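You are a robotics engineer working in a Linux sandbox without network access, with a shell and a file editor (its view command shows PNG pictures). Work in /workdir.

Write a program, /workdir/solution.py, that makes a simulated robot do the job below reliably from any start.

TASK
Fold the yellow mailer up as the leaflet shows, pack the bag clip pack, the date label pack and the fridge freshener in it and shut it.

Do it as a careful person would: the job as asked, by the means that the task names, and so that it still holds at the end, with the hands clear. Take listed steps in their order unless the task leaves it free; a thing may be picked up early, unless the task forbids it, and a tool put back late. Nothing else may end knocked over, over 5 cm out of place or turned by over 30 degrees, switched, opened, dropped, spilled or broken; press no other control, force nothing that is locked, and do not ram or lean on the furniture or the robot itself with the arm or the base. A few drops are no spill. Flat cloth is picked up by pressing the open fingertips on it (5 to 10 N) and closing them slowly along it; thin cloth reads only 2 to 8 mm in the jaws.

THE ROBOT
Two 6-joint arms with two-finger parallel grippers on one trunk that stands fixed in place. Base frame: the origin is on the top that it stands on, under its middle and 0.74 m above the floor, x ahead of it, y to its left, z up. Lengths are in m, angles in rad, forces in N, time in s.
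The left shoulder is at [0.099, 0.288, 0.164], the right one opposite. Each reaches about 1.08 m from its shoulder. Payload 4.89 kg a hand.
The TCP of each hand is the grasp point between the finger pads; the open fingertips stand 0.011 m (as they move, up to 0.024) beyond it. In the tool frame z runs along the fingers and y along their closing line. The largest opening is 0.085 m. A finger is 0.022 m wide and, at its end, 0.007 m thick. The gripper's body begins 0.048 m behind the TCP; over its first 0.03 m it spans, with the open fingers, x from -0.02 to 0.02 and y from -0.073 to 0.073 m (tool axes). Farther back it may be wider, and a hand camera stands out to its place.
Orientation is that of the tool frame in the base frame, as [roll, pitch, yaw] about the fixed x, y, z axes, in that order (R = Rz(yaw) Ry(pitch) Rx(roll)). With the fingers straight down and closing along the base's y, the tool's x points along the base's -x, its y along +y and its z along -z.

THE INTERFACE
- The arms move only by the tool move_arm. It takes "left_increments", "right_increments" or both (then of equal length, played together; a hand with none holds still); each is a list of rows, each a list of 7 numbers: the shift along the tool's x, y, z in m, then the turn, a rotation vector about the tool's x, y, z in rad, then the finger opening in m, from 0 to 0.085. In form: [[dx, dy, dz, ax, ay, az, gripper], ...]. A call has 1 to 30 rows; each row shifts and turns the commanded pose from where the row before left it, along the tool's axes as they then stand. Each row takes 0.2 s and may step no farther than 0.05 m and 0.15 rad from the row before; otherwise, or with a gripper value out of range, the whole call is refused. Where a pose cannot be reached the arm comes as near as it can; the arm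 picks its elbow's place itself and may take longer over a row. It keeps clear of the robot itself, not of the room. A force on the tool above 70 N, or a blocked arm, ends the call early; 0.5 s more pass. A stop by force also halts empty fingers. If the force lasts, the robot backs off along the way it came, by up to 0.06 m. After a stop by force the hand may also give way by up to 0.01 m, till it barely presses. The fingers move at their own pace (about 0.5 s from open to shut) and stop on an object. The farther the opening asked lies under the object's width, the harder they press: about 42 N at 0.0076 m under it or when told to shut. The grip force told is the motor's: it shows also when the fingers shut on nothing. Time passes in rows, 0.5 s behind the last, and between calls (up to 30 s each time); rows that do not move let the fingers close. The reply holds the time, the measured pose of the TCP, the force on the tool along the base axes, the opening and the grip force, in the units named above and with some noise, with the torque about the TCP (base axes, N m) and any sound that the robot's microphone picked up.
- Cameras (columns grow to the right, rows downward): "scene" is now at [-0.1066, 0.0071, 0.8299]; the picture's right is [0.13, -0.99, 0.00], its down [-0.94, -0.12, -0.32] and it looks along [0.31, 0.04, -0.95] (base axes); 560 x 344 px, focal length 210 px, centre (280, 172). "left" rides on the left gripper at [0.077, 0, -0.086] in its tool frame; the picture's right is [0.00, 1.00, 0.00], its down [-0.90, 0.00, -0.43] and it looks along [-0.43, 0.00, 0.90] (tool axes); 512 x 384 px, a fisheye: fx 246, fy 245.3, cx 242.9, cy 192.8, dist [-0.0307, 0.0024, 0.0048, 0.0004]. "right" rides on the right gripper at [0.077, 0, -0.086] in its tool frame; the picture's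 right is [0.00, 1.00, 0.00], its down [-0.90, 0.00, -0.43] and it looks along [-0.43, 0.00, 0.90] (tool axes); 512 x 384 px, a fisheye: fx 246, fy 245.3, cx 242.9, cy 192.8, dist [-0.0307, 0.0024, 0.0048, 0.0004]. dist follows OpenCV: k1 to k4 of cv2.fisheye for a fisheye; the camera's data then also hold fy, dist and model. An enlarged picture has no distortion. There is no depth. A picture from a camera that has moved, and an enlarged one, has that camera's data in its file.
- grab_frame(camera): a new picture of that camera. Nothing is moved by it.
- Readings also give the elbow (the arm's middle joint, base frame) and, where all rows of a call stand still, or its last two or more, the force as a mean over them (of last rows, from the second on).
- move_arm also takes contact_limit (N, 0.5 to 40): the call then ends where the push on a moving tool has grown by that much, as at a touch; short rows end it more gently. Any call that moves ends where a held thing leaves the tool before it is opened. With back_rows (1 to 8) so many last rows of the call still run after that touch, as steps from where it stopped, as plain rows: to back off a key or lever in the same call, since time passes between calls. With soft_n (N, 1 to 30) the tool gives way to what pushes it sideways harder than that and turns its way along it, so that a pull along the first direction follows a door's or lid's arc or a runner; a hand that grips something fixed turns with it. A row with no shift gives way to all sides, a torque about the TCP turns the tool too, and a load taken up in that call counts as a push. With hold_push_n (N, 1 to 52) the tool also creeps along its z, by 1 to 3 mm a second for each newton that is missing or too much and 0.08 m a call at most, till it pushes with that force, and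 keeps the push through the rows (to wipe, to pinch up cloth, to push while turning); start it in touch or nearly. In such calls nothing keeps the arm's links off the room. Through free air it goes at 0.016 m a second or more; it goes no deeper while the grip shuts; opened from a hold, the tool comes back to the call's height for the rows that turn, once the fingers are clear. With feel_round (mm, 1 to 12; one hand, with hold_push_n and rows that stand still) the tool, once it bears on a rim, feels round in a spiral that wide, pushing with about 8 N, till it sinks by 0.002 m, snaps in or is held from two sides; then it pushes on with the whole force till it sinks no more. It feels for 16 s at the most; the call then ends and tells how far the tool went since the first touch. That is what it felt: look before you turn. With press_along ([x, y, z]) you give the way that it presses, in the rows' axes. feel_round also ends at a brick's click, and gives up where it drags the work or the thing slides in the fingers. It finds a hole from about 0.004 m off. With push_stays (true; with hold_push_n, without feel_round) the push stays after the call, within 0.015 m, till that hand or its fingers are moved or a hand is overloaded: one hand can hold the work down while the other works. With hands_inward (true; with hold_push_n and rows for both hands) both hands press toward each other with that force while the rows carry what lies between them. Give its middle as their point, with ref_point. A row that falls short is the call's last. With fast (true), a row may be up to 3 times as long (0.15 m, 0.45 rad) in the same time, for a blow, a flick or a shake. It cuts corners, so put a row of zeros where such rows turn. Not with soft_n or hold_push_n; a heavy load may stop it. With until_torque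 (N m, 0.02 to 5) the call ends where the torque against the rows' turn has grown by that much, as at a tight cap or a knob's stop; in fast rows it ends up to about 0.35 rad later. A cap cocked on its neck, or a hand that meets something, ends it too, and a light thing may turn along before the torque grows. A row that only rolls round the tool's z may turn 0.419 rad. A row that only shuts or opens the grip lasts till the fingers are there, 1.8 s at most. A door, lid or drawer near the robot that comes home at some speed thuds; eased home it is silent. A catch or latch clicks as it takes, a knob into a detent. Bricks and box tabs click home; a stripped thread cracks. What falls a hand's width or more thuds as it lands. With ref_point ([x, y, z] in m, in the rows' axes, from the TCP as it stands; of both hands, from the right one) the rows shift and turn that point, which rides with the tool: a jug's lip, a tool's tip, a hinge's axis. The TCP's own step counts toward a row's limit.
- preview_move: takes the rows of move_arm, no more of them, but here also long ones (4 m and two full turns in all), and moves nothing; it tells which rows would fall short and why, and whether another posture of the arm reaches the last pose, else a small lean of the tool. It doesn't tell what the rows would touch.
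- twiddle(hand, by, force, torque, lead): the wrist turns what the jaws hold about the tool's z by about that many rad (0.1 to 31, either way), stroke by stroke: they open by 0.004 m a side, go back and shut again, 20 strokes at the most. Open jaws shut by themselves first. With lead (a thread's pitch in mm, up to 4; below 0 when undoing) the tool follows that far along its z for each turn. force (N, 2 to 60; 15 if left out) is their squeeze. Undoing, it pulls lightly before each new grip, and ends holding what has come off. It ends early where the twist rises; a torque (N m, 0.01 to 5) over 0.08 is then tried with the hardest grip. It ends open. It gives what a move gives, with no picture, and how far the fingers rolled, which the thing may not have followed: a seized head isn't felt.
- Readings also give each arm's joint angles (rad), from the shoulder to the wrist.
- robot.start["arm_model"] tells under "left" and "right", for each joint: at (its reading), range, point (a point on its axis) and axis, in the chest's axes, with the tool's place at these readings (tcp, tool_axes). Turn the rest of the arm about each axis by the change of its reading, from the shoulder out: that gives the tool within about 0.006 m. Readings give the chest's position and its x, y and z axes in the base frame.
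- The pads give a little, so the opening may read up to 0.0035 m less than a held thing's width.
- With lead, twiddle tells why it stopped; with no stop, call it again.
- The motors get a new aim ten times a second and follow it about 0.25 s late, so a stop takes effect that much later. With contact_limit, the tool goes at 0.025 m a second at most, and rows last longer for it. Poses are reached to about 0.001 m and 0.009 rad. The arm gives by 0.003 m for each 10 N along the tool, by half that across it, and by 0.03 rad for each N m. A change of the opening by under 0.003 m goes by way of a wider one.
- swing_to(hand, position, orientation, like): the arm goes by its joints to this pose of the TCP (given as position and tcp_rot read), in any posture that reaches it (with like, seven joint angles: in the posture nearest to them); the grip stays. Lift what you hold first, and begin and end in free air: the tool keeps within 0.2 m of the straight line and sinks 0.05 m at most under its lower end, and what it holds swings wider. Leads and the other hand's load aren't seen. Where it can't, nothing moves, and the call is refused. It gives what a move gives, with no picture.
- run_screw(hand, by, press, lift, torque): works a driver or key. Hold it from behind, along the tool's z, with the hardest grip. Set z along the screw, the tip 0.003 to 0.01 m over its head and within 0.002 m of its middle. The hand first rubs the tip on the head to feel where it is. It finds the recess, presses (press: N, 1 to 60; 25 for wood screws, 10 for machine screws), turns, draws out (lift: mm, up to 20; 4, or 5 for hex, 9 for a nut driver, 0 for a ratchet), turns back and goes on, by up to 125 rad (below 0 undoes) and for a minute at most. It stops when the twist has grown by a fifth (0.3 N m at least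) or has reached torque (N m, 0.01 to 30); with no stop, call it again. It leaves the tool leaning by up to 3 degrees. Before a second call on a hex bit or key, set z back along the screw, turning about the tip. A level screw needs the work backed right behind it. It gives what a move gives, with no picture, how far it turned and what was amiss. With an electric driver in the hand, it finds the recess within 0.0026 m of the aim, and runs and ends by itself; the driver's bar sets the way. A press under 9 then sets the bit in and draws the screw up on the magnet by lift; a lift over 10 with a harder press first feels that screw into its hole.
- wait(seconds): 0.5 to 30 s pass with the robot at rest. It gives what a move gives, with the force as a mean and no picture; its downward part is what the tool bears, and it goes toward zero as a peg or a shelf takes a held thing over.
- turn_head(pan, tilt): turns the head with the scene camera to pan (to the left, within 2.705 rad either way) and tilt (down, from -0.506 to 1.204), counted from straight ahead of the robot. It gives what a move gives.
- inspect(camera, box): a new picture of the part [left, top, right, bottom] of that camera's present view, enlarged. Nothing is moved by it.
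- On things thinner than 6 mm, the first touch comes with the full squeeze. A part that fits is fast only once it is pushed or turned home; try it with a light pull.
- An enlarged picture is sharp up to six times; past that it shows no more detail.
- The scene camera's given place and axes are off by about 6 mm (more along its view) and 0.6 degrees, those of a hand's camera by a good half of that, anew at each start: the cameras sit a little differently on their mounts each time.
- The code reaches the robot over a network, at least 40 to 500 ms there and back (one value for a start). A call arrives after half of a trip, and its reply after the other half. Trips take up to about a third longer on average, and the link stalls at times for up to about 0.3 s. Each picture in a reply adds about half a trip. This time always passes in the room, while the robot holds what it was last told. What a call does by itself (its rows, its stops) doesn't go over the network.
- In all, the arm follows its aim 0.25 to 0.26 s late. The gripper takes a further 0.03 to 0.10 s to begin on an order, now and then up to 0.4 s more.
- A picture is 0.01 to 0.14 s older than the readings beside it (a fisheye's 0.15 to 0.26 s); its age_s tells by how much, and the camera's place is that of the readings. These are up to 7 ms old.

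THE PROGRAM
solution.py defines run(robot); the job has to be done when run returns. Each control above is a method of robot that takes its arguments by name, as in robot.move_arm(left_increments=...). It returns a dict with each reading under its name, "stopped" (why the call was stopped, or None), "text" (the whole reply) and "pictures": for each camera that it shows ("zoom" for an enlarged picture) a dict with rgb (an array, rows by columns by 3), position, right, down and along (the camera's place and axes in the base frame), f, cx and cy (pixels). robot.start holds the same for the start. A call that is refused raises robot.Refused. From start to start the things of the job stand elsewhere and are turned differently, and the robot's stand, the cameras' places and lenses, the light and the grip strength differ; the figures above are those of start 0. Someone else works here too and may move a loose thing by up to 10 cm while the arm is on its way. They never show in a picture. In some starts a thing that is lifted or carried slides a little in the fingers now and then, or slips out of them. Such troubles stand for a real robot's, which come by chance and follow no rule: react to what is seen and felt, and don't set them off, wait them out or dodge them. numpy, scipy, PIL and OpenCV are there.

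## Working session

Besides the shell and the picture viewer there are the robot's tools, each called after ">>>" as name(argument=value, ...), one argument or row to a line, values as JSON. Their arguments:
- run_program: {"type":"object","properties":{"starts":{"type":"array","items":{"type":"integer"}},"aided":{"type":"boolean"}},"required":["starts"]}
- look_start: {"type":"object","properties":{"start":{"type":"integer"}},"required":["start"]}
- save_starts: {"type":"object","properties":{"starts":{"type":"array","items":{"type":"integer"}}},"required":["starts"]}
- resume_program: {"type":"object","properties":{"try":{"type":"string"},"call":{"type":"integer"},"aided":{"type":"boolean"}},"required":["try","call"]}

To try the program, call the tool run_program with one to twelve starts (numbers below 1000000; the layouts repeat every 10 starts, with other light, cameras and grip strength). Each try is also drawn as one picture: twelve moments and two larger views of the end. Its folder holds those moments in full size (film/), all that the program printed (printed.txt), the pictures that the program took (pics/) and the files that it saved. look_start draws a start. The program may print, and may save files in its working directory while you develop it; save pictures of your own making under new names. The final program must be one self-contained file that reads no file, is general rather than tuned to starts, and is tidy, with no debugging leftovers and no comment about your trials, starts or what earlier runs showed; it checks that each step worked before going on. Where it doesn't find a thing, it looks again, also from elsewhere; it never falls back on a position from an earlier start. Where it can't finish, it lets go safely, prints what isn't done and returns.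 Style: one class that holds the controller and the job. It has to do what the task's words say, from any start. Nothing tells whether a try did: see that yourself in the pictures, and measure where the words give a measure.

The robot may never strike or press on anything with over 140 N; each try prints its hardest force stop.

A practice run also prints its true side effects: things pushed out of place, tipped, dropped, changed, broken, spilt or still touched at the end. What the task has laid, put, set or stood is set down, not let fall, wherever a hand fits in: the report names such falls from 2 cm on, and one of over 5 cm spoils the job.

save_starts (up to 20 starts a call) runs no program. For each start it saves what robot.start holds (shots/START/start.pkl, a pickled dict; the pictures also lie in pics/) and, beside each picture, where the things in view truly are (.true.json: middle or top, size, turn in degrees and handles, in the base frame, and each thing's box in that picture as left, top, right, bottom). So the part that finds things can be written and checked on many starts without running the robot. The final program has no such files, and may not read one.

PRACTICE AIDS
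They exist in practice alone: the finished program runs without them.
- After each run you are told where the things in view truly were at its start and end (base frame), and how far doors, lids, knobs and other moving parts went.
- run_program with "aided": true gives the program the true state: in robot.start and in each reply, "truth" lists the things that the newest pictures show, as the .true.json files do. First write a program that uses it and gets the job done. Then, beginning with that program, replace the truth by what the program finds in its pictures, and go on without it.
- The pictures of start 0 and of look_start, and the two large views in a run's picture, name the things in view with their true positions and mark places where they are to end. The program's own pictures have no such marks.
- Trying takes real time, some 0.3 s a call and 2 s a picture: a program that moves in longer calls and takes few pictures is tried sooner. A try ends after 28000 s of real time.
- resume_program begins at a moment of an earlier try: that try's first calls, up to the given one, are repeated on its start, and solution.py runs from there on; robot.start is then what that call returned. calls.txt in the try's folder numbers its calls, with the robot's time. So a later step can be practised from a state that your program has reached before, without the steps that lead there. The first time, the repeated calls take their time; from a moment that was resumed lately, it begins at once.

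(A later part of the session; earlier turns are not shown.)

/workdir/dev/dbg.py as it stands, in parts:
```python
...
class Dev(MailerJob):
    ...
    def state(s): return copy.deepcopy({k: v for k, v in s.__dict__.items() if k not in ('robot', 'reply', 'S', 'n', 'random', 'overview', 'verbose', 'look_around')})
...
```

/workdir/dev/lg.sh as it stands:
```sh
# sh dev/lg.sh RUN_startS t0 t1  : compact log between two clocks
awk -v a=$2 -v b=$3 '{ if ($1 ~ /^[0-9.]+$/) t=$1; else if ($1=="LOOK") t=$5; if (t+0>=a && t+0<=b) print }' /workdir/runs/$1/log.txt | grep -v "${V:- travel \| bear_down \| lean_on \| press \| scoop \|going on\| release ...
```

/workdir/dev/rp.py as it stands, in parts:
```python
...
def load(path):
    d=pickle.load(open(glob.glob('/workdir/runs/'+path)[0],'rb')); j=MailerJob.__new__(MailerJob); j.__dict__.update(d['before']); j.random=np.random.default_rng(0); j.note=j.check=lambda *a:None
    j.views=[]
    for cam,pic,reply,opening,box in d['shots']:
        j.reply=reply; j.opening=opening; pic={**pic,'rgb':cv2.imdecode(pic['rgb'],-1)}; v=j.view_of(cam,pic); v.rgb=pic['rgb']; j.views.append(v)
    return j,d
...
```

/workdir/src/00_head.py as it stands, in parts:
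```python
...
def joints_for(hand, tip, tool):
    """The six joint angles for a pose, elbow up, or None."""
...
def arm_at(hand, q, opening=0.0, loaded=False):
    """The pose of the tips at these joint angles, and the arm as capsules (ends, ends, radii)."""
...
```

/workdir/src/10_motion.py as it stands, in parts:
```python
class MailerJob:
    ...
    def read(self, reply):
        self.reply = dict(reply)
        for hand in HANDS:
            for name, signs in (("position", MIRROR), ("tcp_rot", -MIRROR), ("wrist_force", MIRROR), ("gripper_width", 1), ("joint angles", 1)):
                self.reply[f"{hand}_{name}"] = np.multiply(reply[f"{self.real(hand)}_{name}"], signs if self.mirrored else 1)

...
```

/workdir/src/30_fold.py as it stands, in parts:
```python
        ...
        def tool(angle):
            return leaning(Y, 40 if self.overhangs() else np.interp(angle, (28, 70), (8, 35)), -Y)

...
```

```bash
cd /workdir && V="xxxx" W=200 sh dev/lg.sh 065_start18 345 470 | grep -v "scoop \|travel\|bear_down\|press " | head -50; cat dev/rp.py
```

```text
345.1 fold_front l [30 -94 113] e [0.2 -0.3 0.6] F [1 1 0] w0.1 H[4 2 33] 
LK21 locate 345.1 pics 3 share 0.75 front~0.2 err [-1 -0.7 0.1] Rwin-3
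 M[-1 1 2.]/-89.0/t0 front=85 Rfe=-19 Lfe=-19
#### MARK 3 back_wall () clock 345.1
348.7 draw_back l [32 -119 148] e [0.1 0.5 -0.4] F [0 0 0] w0.1 H[4 2 32] 
349.7 release r [35 33 8] e [-0.1 0.8 -0.4] F [0 -1 0] w0.1 
350.9 release r [35 32 39] e [-0.2 -0.6 0.6] F [-1 1 0] w0.1 
353.1 draw_back r [64 60 121] e [-0 1.8 -0.4] F [-1 1 0] w0.1 
LK22 confirm 363.1 pics 3 share 0.86 err [-1 -0.7 0.1]
367.5 pinch_front l [50 -57 45] e [-0.3 -0.1 0.4] F [0 1 0] w34.7 
368.9 squeeze l [50 -57 46] e [-0.1 0.1 0.1] F [0 0 0] w2.9/33N 
370.7 lead l [51 -56 45] e [0.6 0.2 0.3] F [-1 -1 6] w2.9/33N 
372.3 unpinch l [50 -57 45] e [0.4 -0 0.3] F [-1 0 1] w34.7 
373.8 unpinch l [49 -57 110] e [-1.2 -0.1 -0.6] F [0 0 0] w34.7 
LK23 locate 373.8 pics 3 share 0.87 err [0 -1.7 0.3]
 M[-2 -0 2.]/-90.0/t0 front=85 Rfe=-19 Lfe=-19
LK24 confirm 385.2 pics 3 share 0.78 lid~20.0 flap~20.0 err [0 -1.7 0.3] lid+3
395.4 lean_on l [28 280 -1] e [-0.3 -5.5 0.4] F [1 11 0] w51.9/6N H[3 -7 32] 
LK25 locate 412.7 pics 3 share 0.84 lid~0.7 flap~1.1 err [0.3 -1.4 0.3]
 M[-1 -0 2.]/-90.0/t0 front=85 Rfe=-19 lid=9
416.4 release r [34 32 8] e [0.9 -1.1 -0.9] F [-1 1 0] w0.1 
417.5 release r [33 34 38] e [-0.6 1.5 0.5] F [-1 0 0] w0.1 
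LK26 confirm 424.9 pics 3 share 0.82 err [0.3 -1.4 0.3]
431.1 raise_back l [55 321 3] e [0 0.1 -1 ] F [0 0 0] w0.0 H[1 -3 26] 
433.8 lean_on l [55 311 4] e [-0.4 -9.7 1.7] F [0 5 2] w0.0 H[1 -1 25] 
439.7 raise_back l [55 188 184] e [0.4 0.4 -0.4] F [-1 0 0] w0.0 H[1 -2 26] 
 TRUTH rising M[-1 -0 2.]/-90.0/t0 flap=5 Rfe=-19 lid=37 front=85 back=30
443.7 raise_back l [54 -104 161] e [-0.6 -0.6 1.5] F [0 0 1] w0.0 H[1 -2 25] 
 TRUTH up M[-1 -0 2.]/-90.0/t0 flap=4 Rfe=-19 lid=32 front=85 back=112
448.1 raise_back l [53 222 224] e [-1.7 -0.1 -1.1] F [0 0 0] w0.0 H[0 -2 26] 
LK27 locate 448.1 pics 3 share 0.80 back~0.5 lid~0.8 flap~0.6 err [-1 -0.8 0.4] flap+5 Rwin+4 lid-3 Lwin+3
 M[-1 1 2.]/-90.0/t0 Rfe=-19 flap=2 lid=18 front=85 back=52
464.1 fold_back l [80 7 33] e [-0.2 6.3 6 ] F [-4 14 19] w0.0 H[3 -5 35] 
 TRUTH over M[-1 -10 2.]/-87.0/t0 Rbe=-20 back=146 Rfe=-19 lid=10 front=74 Lbe=-20
468.0 fold_back l [80 149 72] e [0.1 -0.2 -0.6] F [-1 0 -1] w0.0 H[2 -4 35] 
LK28 locate 468.0 pics 3 share 0.73 back~0.3 lid~0.5 flap~0.5 err [-1.7 -0.9 -0.2]
 M[-1 2 2.]/-87.0/t0 Rbe=-8 Rfe=-19 lid=16 back=78 front=73 Lbe=-8
#### MARK 4 side_wall (1,) clock 468.0
"""offline replay helpers"""
import sys,glob,pickle; sys.path.insert(0,'/workdir/dev')
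import numpy as np, cv2
exec(''.join(open(f).read() for f in sorted(glob.glob('/workdir/src/*.py'))))
np.set_printoptions(precision=3, suppress=True, linewidth=200)
COL=np.array([(0,0,0),(120,120,120),(130,170,200),(255,210,0),(255,255,255),(255,0,0),(0,200,0),(0,0,255)],np.uint8)
def load(path):
    d=pickle.load(open(glob.glob('/workdir/runs/'+path)[0],'rb')); j=MailerJob.__new__(MailerJob); j.__dict__.update(d['before']); j.random=np.random.default_rng(0); j.note=j.check=lambda *a:None
    j.views=[]
    for cam,pic,reply,opening,box in d['shots']:
        j.reply=reply; j.opening=opening; pic={**pic,'rgb':cv2.imdecode(pic['rgb'],-1)}; v=j.view_of(cam,pic); v.rgb=pic['rgb']; j.views.append(v)
    return j,d
def ck(n):
    w = n.split()[2:]; s = {'right': 1, 'left': -1}.get(w[0])
    if s is None: return {'front wall': 'front', 'back wall': 'back', 'lid': 'lid', 'tuck flap': 'flap'}.get(' '.join(w))
    return ({'outer wall': 'outer', 'wall top': 'top', 'inner wall': 'inner', 'front ear': 'front ear', 'back ear': 'back ear', 'lid wing': 'wing'}[' '.join(w[1:])], s)
def true_creases(d): return {ck(n):t['now'] for n,t in d['truth'].items() if 'now' in t}
def overlay(v,place,creases,col=(255,0,255)):
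    im=v.rgb.copy()
    for name,(R,s) in panel_frames(place,creases).items():
        P=np.insert(outline_points(PANELS[name][3],.01),2,0,axis=1)@R.T+s
        cv2.polylines(im,[(projected(v,P)*8).astype(np.int32)],True,col,1,cv2.LINE_AA,3)
    return im
def sheet(ims,cols,scale=1.0):
    h=max(i.shape[0] for i in ims); w=max(i.shape[1] for i in ims); out=np.zeros((h*((len(ims)+cols-1)//cols),w*cols,3),np.uint8)
    for k,i in enumerate(ims): out[k//cols*h:k//cols*h+i.shape[0],k%cols*w:k%cols*w+i.shape[1]]=i
    cv2.imwrite('/workdir/pics/a.png',cv2.resize(out,None,fx=scale,fy=scale,interpolation=cv2.INTER_AREA)[...,::-1])
```

```bash
cd /workdir && cat > dev/w1.py <<'E'
exec(open('/workdir/dev/rp.py').read())
def states(run):
    f=open('/workdir/runs/%s/state.pkl'%run,'rb'); S={}
    try:
        while True: k,v=pickle.load(f); S[k]=v
    except EOFError: pass
    return S
for run in ('065_start17','065_start18','065_start15'):
    S=states(run); k=list(S)[20]; print(run,S[k]['table'],S[k]['walls'])
S=states('065_start17')
for k in (279.2,313.9,323.4,333.2,342.4):
    s=S[min(S,key=lambda t:abs(t-k))]; tip,tool=s['aim']['left']; q=joints_for('left',tip,tool); a=arm_at('left',q)[2]
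    print(k,tip,tool[:,2],(np.maximum(a[0][:,0],a[1][:,0])+a[2]).round(3)[5:], np.maximum(a[0][:,2],a[1][:,2])[5:9])
E
python3 dev/w1.py; grep -h "leaflet\|LOOK . survey" runs/065_start17/log.txt | cut -c1-200; python3 -c "
import json,glob
for f in glob.glob('/workdir/shots/17/pics/*scene*.true.json'): print(open(f).read()[:1500])"
```

```text
065_start17 (np.float64(-0.13999999999999957), np.float64(0.5800000000000011), np.float64(-0.8699999999999997), np.float64(0.4700000000000015)) (-0.3, np.float64(0.5950000000000011))
065_start18 (np.float64(-0.07999999999999952), np.float64(0.6400000000000011), np.float64(-0.8199999999999996), np.float64(0.5300000000000016)) (-0.3, np.float64(0.6550000000000011))
065_start15 (np.float64(-0.07999999999999952), np.float64(0.6300000000000011), np.float64(-0.7299999999999995), np.float64(0.6300000000000017)) (-0.3, np.float64(0.6450000000000011))
279.2 [0.485 0.126 0.036] [-0.097  0.003 -0.995] [0.502 0.551 0.553 0.544 0.562 0.521 0.496 0.52 ] [0.31  0.312 0.321 0.231]
313.9 [0.512 0.097 0.06 ] [-0.132 -0.007 -0.991] [0.542 0.587 0.59  0.578 0.546 0.533 0.531 0.511] [0.336 0.338 0.343 0.254]
323.4 [0.525 0.097 0.099] [-0.127 -0.002 -0.992] [0.553 0.599 0.602 0.59  0.558 0.546 0.544 0.523] [0.375 0.377 0.383 0.294]
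333.2 [0.515 0.094 0.106] [-0.122 -0.005 -0.993] [0.543 0.588 0.59  0.579 0.546 0.535 0.534 0.513] [0.382 0.384 0.39  0.301]
342.4 [0.526 0.093 0.115] [-0.127 -0.003 -0.992] [0.555 0.6   0.602 0.591 0.557 0.546 0.545 0.524] [0.391 0.393 0.399 0.31 ]
  leaflet (np.float64(2.222954822954823), array([  0.2538,  -0.5935, 256.2   ]))
  leaflet (np.float64(4.541758241758242), array([  0.2445,  -0.6292, 256.8   ]))
  leaflet (np.float64(5.71111111111111), array([  0.2445,  -0.6292, 256.8   ]))
{"time_s": 0.0, "things": [{"name": "yellow mailer", "centre": [0.038, -0.175, 0.002], "size": [0.206, 0.113, 0.003], "yaw": -93.0, "tilt": 0, "foot_top_z": [0.0, 0.003], "box": [248, 176, 323, 242]}, {"name": "bag clip pack", "centre": [0.198, 0.066, 0.009], "size": [0.1, 0.045, 0.018], "yaw": -108.0, "tilt": 0, "foot_top_z": [0.0, 0.018], "box": [174, 202, 210, 228]}, {"name": "yellow mailer inside", "top": [0.042, -0.175, 0.003], "size": [0.162, 0.086], "yaw": -93.0}, {"name": "date label pack", "centre": [0.177, 0.257, 0.008], "size": [0.085, 0.05, 0.016], "yaw": 135.0, "tilt": 0, "foot_top_z": [0.0, 0.016], "box": [126, 245, 153, 278]}, {"name": "fridge freshener", "centre": [-0.013, -0.657, 0.009], "size": [0.075, 0.045, 0.017], "yaw": -106.0, "tilt": 0, "foot_top_z": [0.0, 0.017], "box": [390, 123, 417, 143]}, {"name": "mailer leaflet", "centre": [0.343, -0.623, 0.133], "size": [0.42, 0.193, 0.265], "yaw": -104.0, "tilt": 0, "foot_top_z": [0.0, 0.265], "box": [268, 0, 382, 53]}, {"name": "yellow mailer left lid wing", "centre": [0.228, -0.067, 0.002], "handles": [[0.24, -0.039, 0.002]], "moves": "turns", "axis": [1.0, -0.06, 0.0], "pivot": [0.226, -0.094, 0.002], "now": 0.0, "shut_open": [90.0, 0.0], "box": [209, 167, 238, 193]}, {"name": "yellow mailer tuck flap", "centre": [0.309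, -0.191, 0.002], "handles": [[0.334, -0.192, 0.002]], "moves": "turns", "axis": [-0.06, -1.0, 0.0], "pivot": [0.276, -0.189, 0.002], "now": -0.0, "shut_open": [90.0, 0.0], "box": [215, 126, 
```

View /workdir/runs/065_start17/film.png

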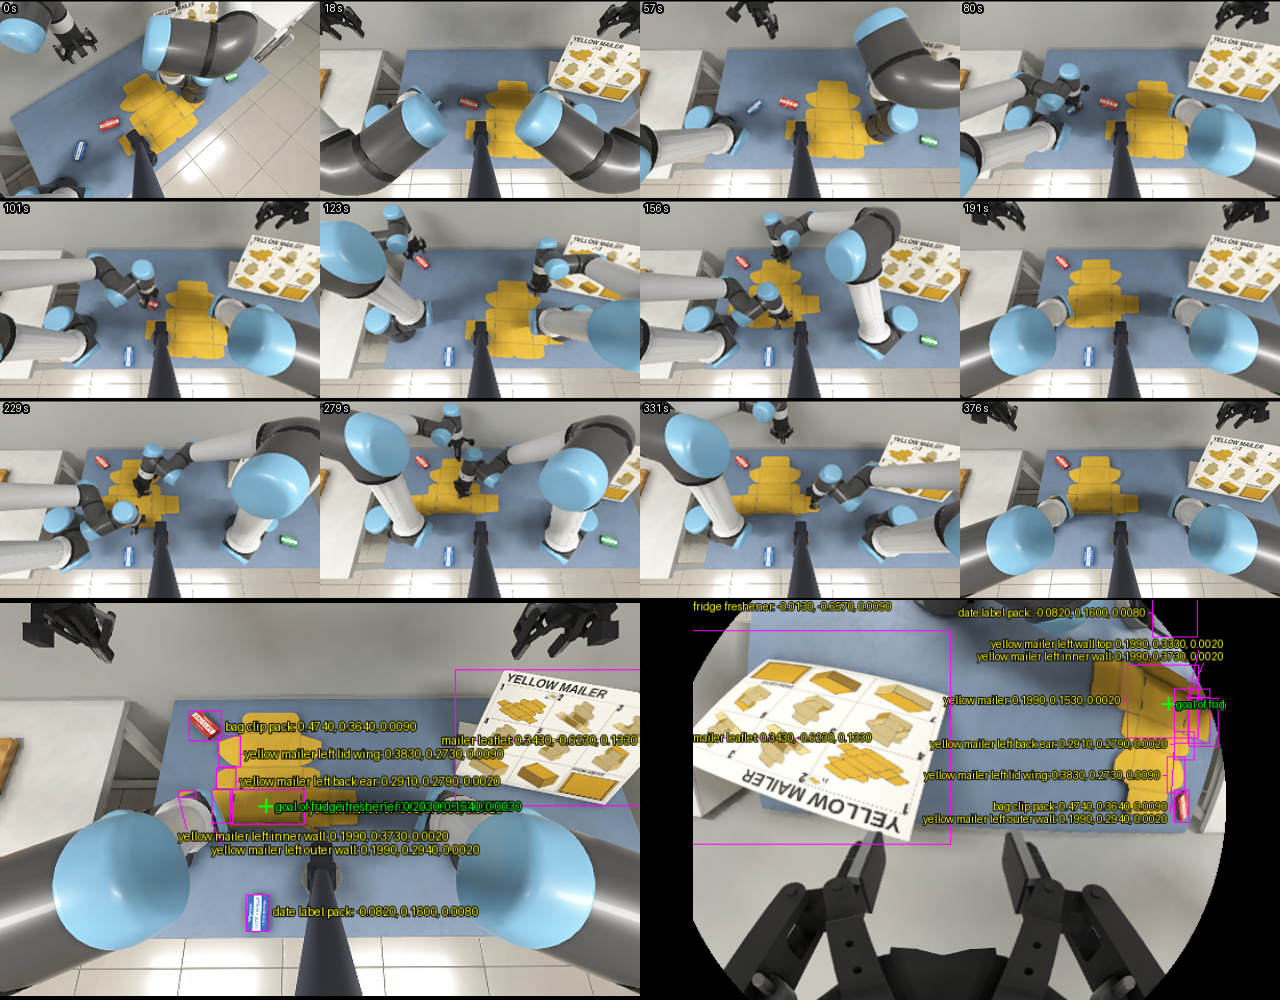

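```bash
cd /workdir && for s in 10 11 12 14 15 19; do echo == $s; awk '/MARK 3/{p=1} /MARK 4/{exit} p' runs/065_start$s/log.txt | grep "TRUTH\|fold_back l \[ *[78][0-9]  *[-0-9]*  *[23][0-9]\]" | sed "s/'//g; s/  */ /g; s/[RL]fe=-[0-9]*//g" | cut -c1-130; done
```

```text
== 10
 TRUTH rising M[0. 1. 3.]/-90.0/t0 flap=4  lid=12 back=50 front=82
 TRUTH up M[0. 1. 2.]/-90.0/t0 flap=3  lid=8 front=82 back=130
 TRUTH locate M[-1. -1. 2.]/-90.0/t0  front=82 back=59
428.7 fold_back l [80 5 34] e [-0.3 5. 6.9] F [-6 15 16] w0.0 H[ 4 -5 35] 
 TRUTH over M[ -1. -11. 2.]/-87.0/t0 Rbe=-17 back=146  front=81 Lbe=-17
 TRUTH locate M[-1. 0. 2.]/-87.0/t0 Rbe=-6  back=74 front=81 Lbe=-6
== 11
 TRUTH rising M[0. 0. 3.]/-93.0/t0 flap=4 Rout=-2  lid=12 back=50 front=80
 TRUTH up M[0. 0. 2.]/-93.0/t0 flap=3  lid=8 front=80 back=129
 TRUTH locate M[-1. -0. 2.]/-93.0/t0  front=80 back=59
617.2 fold_back l [78 8 32] e [-1.5 7.1 5.3] F [-6 15 18] w0.0 H[ 4 -4 35] 
 TRUTH over M[ -1. -10. 2.]/-90.0/t0 Rbe=-17 back=146  front=79 Lbe=-17
 TRUTH locate M[-1. 0. 2.]/-90.0/t0 Rbe=-6  back=75 front=79
== 12
 TRUTH rising M[1. 1. 3.]/-90.0/t0 flap=4  lid=12 back=50 front=81
 TRUTH up M[1. 1. 2.]/-90.0/t0 flap=3  lid=8 front=81 back=129
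 TRUTH locate M[1. 0. 2.]/-90.0/t0  front=81 back=58
456.1 fold_back l [80 7 34] e [0.2 6.5 6.7] F [ 0 15 14] w0.0 H[ 2 -4 38] 
 TRUTH over M[-1. -8. 2.]/-88.0/t0 Rbe=-17 back=145  front=81 Lbe=-17
 TRUTH locate M[-1. 1. 2.]/-88.0/t0 Rbe=-6  back=73 front=81
== 14
 TRUTH locate M[-1. 0. 2.]/-90.0/t0 front=81  
 TRUTH rising M[-1. 0. 2.]/-90.0/t0 flap=4  lid=12 back=50 front=80
 TRUTH up M[-2. 0. 2.]/-90.0/t0 flap=3  lid=8 front=80 back=130
 TRUTH locate M[-1. -1. 2.]/-90.0/t0  front=80 back=60
400.2 fold_back l [79 7 33] e [-0.6 6.2 5.8] F [-3 13 14] w0.0 H[ 2 -5 36] 
 TRUTH over M[ -1. -11. 2.]/-88.0/t0 Rbe=-17 back=145  front=80 Lbe=-17
 TRUTH locate M[-1. 0. 2.]/-88.0/t0 Rbe=-6  back=76 front=80
== 15
 TRUTH locate M[-1. 0. 2.]/-89.0/t0 front=82  lid=7
 TRUTH rising M[-2. -1. 2.]/-89.0/t0 flap=5  lid=33 front=82 back=34
 TRUTH up M[-2. -1. 2.]/-89.0/t0 flap=4  lid=27 front=82 back=116
 TRUTH locate M[-1. 1. 2.]/-89.0/t0  lid=15 front=82 back=51
438.2 fold_back l [79 6 34] e [-0.7 5.5 6.7] F [-3 14 17] w0.1 H[ 4 -4 36] 
 TRUTH over M[-1. -9. 2.]/-87.0/t0 Rbe=-17 back=145  lid=10 front=76 Lbe=-17
 TRUTH locate M[-1. 1. 2.]/-87.0/t0 Rbe=-6  lid=14 back=74 front=74
== 19
 TRUTH rising M[ 1. -1. 2.]/-90.0/t0 flap=4  lid=12 back=50 front=86
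 TRUTH up M[ 1. -1. 2.]/-90.0/t0 flap=3  lid=8 front=86 back=130
 TRUTH locate M[-1. -1. 2.]/-90.0/t0  front=86 back=60
715.3 fold_back l [82 6 34] e [2.1 5.3 6.6] F [-3 15 16] w0.2 H[ 3 -6 36] 
 TRUTH over M[ -0. -10. 2.]/-88.0/t0 Rbe=-19 back=146  front=86 Lbe=-19
 TRUTH locate M[-0. -0. 2.]/-88.0/t0 Rbe=-7  back=76 front=86
```

```bash
cd /workdir && for s in 14 19; do echo == $s; awk '/STROKE/{exit} {print}' runs/065_start$s/log.txt | grep -v " travel \|survey\|leaflet" | sed "s/'//g; s/  */ /g; s/array//g; s/np.float64//g; s/\. / /g; s/\.,/,/g" | cut -c1-330 | grep "PARK\|reach\|LOOK\|spot\|note\|set_down" | head -48; done
```

```text
== 14
 spot 10 [(dat, ([ 0.105, 0.239, 136.8 ]), (2.6)), (fri, ([ 0.272, -0.5 , 49.8 ]), (3.3)), (bag, ([ 0.085, 0.095, 154.65 ]), (12.1))]
 LOOK 1 locate clock 25.5 pics 3 cpu 1 share 0.93 err [-3.3 -1.3 -0.4]
PARK date label pack None
PARK bag clip pack (left, (-1, -30, 0), ([-0.13, 0.15, 45 ]))
 LOOK 2 look_at_pack clock 54.5 pics 1 cpu 0 bag [ 3.2 -1.3 0.9]
74.8 set_down l [204 393 16] e [ 0.1 0.2 -0.6] F [0 0 0] w44.5/24N 
76.6 set_down l [204 393 7] e [0 0.1 8.1] F [0 0 1] w44.5/24N 5 (right hand): the force on the tool changed by as much as was asked; the commanded pose now lies on the rows line, as far along as the tool got
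77.8 set_down l [204 393 7] e [ 0 0 -0.1] F [0 0 0] w67.2 
79.1 set_down l [186 403 43] e [ 8.4 -3.9 -16.1] F [0 0 0] w67.2 , approached as far as the arm can: row 3 (row 3: the arm would meet the robots body; short by 0.018 m and 0.0 rad)
 note RETRY a move was stopped: out of reach [lay_out, slide_blank, put_aside, set_down, go, go_both]
 LOOK 3 locate clock 80.1 pics 3 cpu 0 share 0.90 err [-3.6 -1.7 -0.4]
PARK date label pack None
 LOOK 4 look_at_pack clock 92.2 pics 1 cpu 0 dat [1 0.2 0.4]
 LOOK 5 look_at_pack clock 99.4 pics 1 cpu 0 dat [-1.2 3.1 0.2]
PARK drag date label pack [ 0.105 0.2387 136.8 ] [ 0.0678 0.2271 142.25 ]
PARK date label pack (left, (1, -30, 0), ([-0.13, 0.2 , 45 ]))
 LOOK 6 look_at_pack clock 105.7 pics 1 cpu 0 dat [-0.6 1 -0.1]
119.0 set_down l [254 409 22] e [1.5 0.8 5.8] F [ 4 1 22] w49.7/27N 
120.3 set_down l [253 408 21] e [ 0.8 0.4 23.2] F [0 0 2] w50.3/28N 2 (right hand): the force on the tool changed
121.5 set_down l [254 407 21] e [ 0.6 -0.8 -0.1] F [0 0 0] w72.3 
123.0 set_down l [226 421 74] e [-0.6 0.2 0.9] F [0 0 0] w72.3 
 spot 5 [(dat, ([-0.134, 0.204, 44.1 ]), (1.5)), (bag, ([-0.127, 0.153, 42.3 ]), (1.1))]
 spot 10 [(dat, ([-0.136, 0.203, 43.2 ]), (3.4)), (fri, ([ 0.272, -0.5 , 47.85 ]), (1.9)), (bag, ([-0.127, 0.151, 42.3 ]), (4.9))]
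 LOOK 7 find_packs clock 135.1 pics 12 cpu 4 dat [-4.4 2.4 -0.8] fri [-7.4 -3 -2.2] bag [-1.4 -1 -1.7]
== 19
 spot 10 [(dat, ([ 0.214, 0.343, 60.9 ]), (2.3)), (bag, ([ 0.078, 0.277, 67.5 ]), (3.7))]
 spot 15 [(dat, ([ 0.217, 0.343, 61.8 ]), (3.4)), (fri, ([ 0.181, -0.363, 90.15 ]), (3.8)), (bag, ([ 0.078, 0.277, 65.7 ]), (7.2))]
 LOOK 1 locate clock 44.9 pics 3 cpu 1 share 0.94 err [6.7 5.1 0.5]
PARK date label pack None
PARK bag clip pack None
 LOOK 2 look_at_pack clock 76.3 pics 1 cpu 0 dat [5.6 2.4 0.6]
 LOOK 3 look_at_pack clock 85.0 pics 1 cpu 0 dat [3.5 1.5 0.3]
PARK drag date label pack [ 0.2166 0.3434 61.8 ] [ 0.2715 0.2335 58.3 ]
PARK date label pack (left, (1, -15, 0), ([-0.15, 0.21, 0 ]))
PARK bag clip pack None
 LOOK 4 look_at_pack clock 95.1 pics 1 cpu 0 dat [ 3.2 -3.4 0.3]
107.3 set_down l [131 388 12] e [ 2.6 0.3 -1 ] F [ 1 0 -1] w49.6/19N 
109.3 set_down l [129 389 3] e [0.1 0.9 7.6] F [1 0 2] w49.6/20N 6 (right hand): the force on the tool changed by as much as was asked; the commanded pose now lies on the rows line, as far along as the tool got
110.5 set_down l [129 389 3] e [0 0 0.] F [ 0 0 -1] w72.6 
111.9 set_down l [127 403 59] e [ 1.1 -1 -1.1] F [-1 0 -1] w72.6 
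PARK bag clip pack None
 LOOK 5 look_at_pack clock 119.7 pics 1 cpu 0 bag [ 5.2 -4 -0.6]
 LOOK 6 look_at_pack clock 127.3 pics 1 cpu 0 bag [ 2.5 -2 -5.1]
PARK drag bag clip pack [ 0.0777 0.2773 65.7 ] [ 0.0715 0.213 61.9 ]
PARK bag clip pack (left, (1, -15, 0), ([-0.2 , 0.085, 45 ]))
 LOOK 7 look_at_pack clock 132.8 pics 1 cpu 0 bag [ 3 -3.5 1.8]
145.0 set_down l [ -5 416 13] e [-1.9 1.4 -1.1] F [0 1 0] w44.5/22N 
146.9 set_down l [ -5 416 3] e [-2.3 1.5 7.3] F [1 1 1] w44.5/22N 6 (right hand): the force on the tool changed
148.1 set_down l [ -5 416 3] e [0.8 0.1 0 ] F [0 0 0] w67.5 
149.5 set_down l [-14 422 39] e [ 3.8 -3.4 -22.4] F [0 0 1] w67.5 , approached as far as the arm can: row 3 (row 3: the arm would meet the robots body; short by 0.007 m and 0.0 rad)
 note RETRY a move was stopped: out of reach [lay_out, slide_blank, put_aside, set_down, go, go_both]
 LOOK 8 locate clock 150.5 pics 3 cpu 1 share 0.93 err [ 1.1 -3.9 -0.1]
PARK fridge freshener None
 LOOK 9 look_at_pack clock 172.6 pics 1 cpu 0 fri [-0.8 4.3 -3 ]
 LOOK 10 look_at_pack clock 181.8 pics 1 cpu 0 fri [ 0.1 2.8 -1 ]
PARK drag fridge freshener [ 0.1813 -0.3627 90.15 ] [ 0.1741 -0.2172 90.95 ]
PARK fridge freshener (left, (1, 0, 0), ([-0.2 , 0.06, 0 ]))
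 LOOK 11 look_at_pack clock 199.6 pics 1 cpu 0 fri [ 4.6 -1.2 0.3]
221.5 set_down l [-19 407 19] e [-0.8 0.2 8.1] F [ 1 0 22] w45.0/22N 
222.9 set_down l [-18 408 15] e [ 0.4 0.9 22.5] F [0 0 1] w44.6/22N 3 (right hand): the force on the tool changed
224.1 set_down l [-17 408 16] e [0.7 0.1 0.4] F [1 0 0] w66.9 
225.8 set_down l [-15 408 76] e [1.3 0.3 0.5] F [0 0 0] w66.9 
 spot 5 []
 spot 10 [(dat, ([-0.148, 0.21 , 0.75 ]), (2.5))]
 spot 15 [(dat, ([-0.149, 0.211, -0.9 ]), (5.2))]
 spot 20 [(dat, ([-0.147, 0.211, -0.9 ]), (8.5)), (fri, ([-0.198, 0.065, 1.8 ]), (1.3)), (bag, ([-0.193, 0.093, 45.9 ]), (1.1))]
 LOOK 12 find_packs clock 268.4 pics 24 cpu 9 dat [2.4 1.3 0.1] fri [0.4 4 1.8] bag [7 7.7 0.9]
```

```bash
cd /workdir && grep -B4 "too flat" runs/065_start1[0-9]/log.txt | grep "LOOK\|TRUTH\|flat" | sed "s/'//g; s/  */ /g; s/runs.065_start//; s/.log.txt//" | cut -c1-200
```

```text
10- LOOK 19 locate clock 283.2 pics 3 cpu 1 share 0.84 front~0.4 err [-0.6 -0.7 -0.6]
10- TRUTH locate M[-1. 1. 2.]/-88.0/t0 front=8
10: note RETRY the card lies too flat for a finger to get under it [front_wall, fold_front, under_edge]
10- LOOK 36 locate clock 554.1 pics 6 cpu 8 share 0.68 Rout~0.4 Rinn~4.2 err [-0.9 -0.4 -0.2] Rinn-5 Rtop+7 lid-3 flap+3 OVERRIDE Rtop
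10- TRUTH locate M[-0. 1. 2.]/-90.0/t0 front=76 Rinn=13 back=65 Lfe=-18 Lbe=-6 Rfe=83 Rbe=81
10: note RETRY the card lies too flat for a finger to get under it [side_wall, raise_side, under_edge]
11- LOOK 43 locate clock 756.4 pics 6 cpu 9 share 0.62 Rout~0.4 Rinn~4.1 err [-0.6 -0.2 0.1] Rinn-5 back+3 Rtop+6 lid-6 flap+4 OVERRIDE Rtop
11- TRUTH locate M[-0. 1. 2.]/-90.0/t0 front=74 Rinn=14 back=68 Lfe=-20 Lbe=-6 Rfe=80 Rbe=82
11: note RETRY the card lies too flat for a finger to get under it [side_wall, raise_side, under_edge]
12- LOOK 39 locate clock 580.3 pics 6 cpu 7 share 0.69 Rout~0.3 Rinn~4.1 err [ 0.2 -0.4 0.2] Rinn-5 Rtop+6 lid-4 flap+3 OVERRIDE Rtop
12- TRUTH locate M[-0. -0. 2.]/-90.0/t0 front=75 Rinn=13 back=64 Lfe=-18 Lbe=-5 Rfe=80 Rbe=78
12: note RETRY the card lies too flat for a finger to get under it [side_wall, raise_side, under_edge]
14- LOOK 39 locate clock 781.2 pics 6 cpu 8 share 0.63 Lout~0.4 Linn~4.2 err [0.6 0.5 0.2] Rinn-5 Rtop+5 Linn-6 Ltop+7 lid-3 OVERRIDE Ltop
14- TRUTH locate M[ 0. -1. 2.]/-90.0/t0 Rinn=114 Rout=90 Rtop=66 Rfe=90 Rbe=90 Linn=14 front=82 back=82 lid=-15 Lfe=79
14: note RETRY the card lies too flat for a finger to get under it [side_wall, raise_side, under_edge]
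18- LOOK 41 locate clock 814.4 pics 6 cpu 7 share 0.75 Lout~0.4 Linn~4.2 err [ 0.3 -0.2 0.4] Rinn-3 Rtop+3 Linn-6 Ltop+8 lid-4 Lbe+9 OVERRIDE Ltop OVERRIDE Lbe
18- TRUTH locate M[-0. -0. 2.]/-90.0/t0 Rinn=104 Rout=90 Rtop=77 Rbe=90 Rfe=90 Linn=14 back=83 front=83 Lfe=80 lid=-14 Lbe=81
18: note RETRY the card lies too flat for a finger to get under it [side_wall, raise_side, under_edge]
19- LOOK 51 locate clock 851.7 pics 6 cpu 9 share 0.63 Rout~0.4 Rinn~4.1 err [-0. 0.1 0. ] Rinn-5 Rtop+7 lid-5 flap+3 OVERRIDE Rtop
19- TRUTH locate M[0. 0. 2.]/-90.0/t0 front=81 Rinn=13 back=69 Lfe=-19 Lbe=-7 Rfe=78 Rbe=80
19: note RETRY the card lies too flat for a finger to get under it [side_wall, raise_side, under_edge]
19- LOOK 60 locate clock 1127.5 pics 6 cpu 7 share 0.63 Lout~0.4 Linn~4.1 err [ 0. -0.2 -0.1] Linn-5 Ltop+7 lid-4 flap+4 OVERRIDE Ltop
19- TRUTH locate M[-0. -0. 2.]/-90.0/t0 Rinn=103 Rout=90 Rtop=77 Rbe=90 Rfe=90 Linn=15 back=83 front=83 lid=-16 Lfe=80
19: note RETRY the card lies too flat for a finger to get under it [side_wall, raise_side, under_edge]
```

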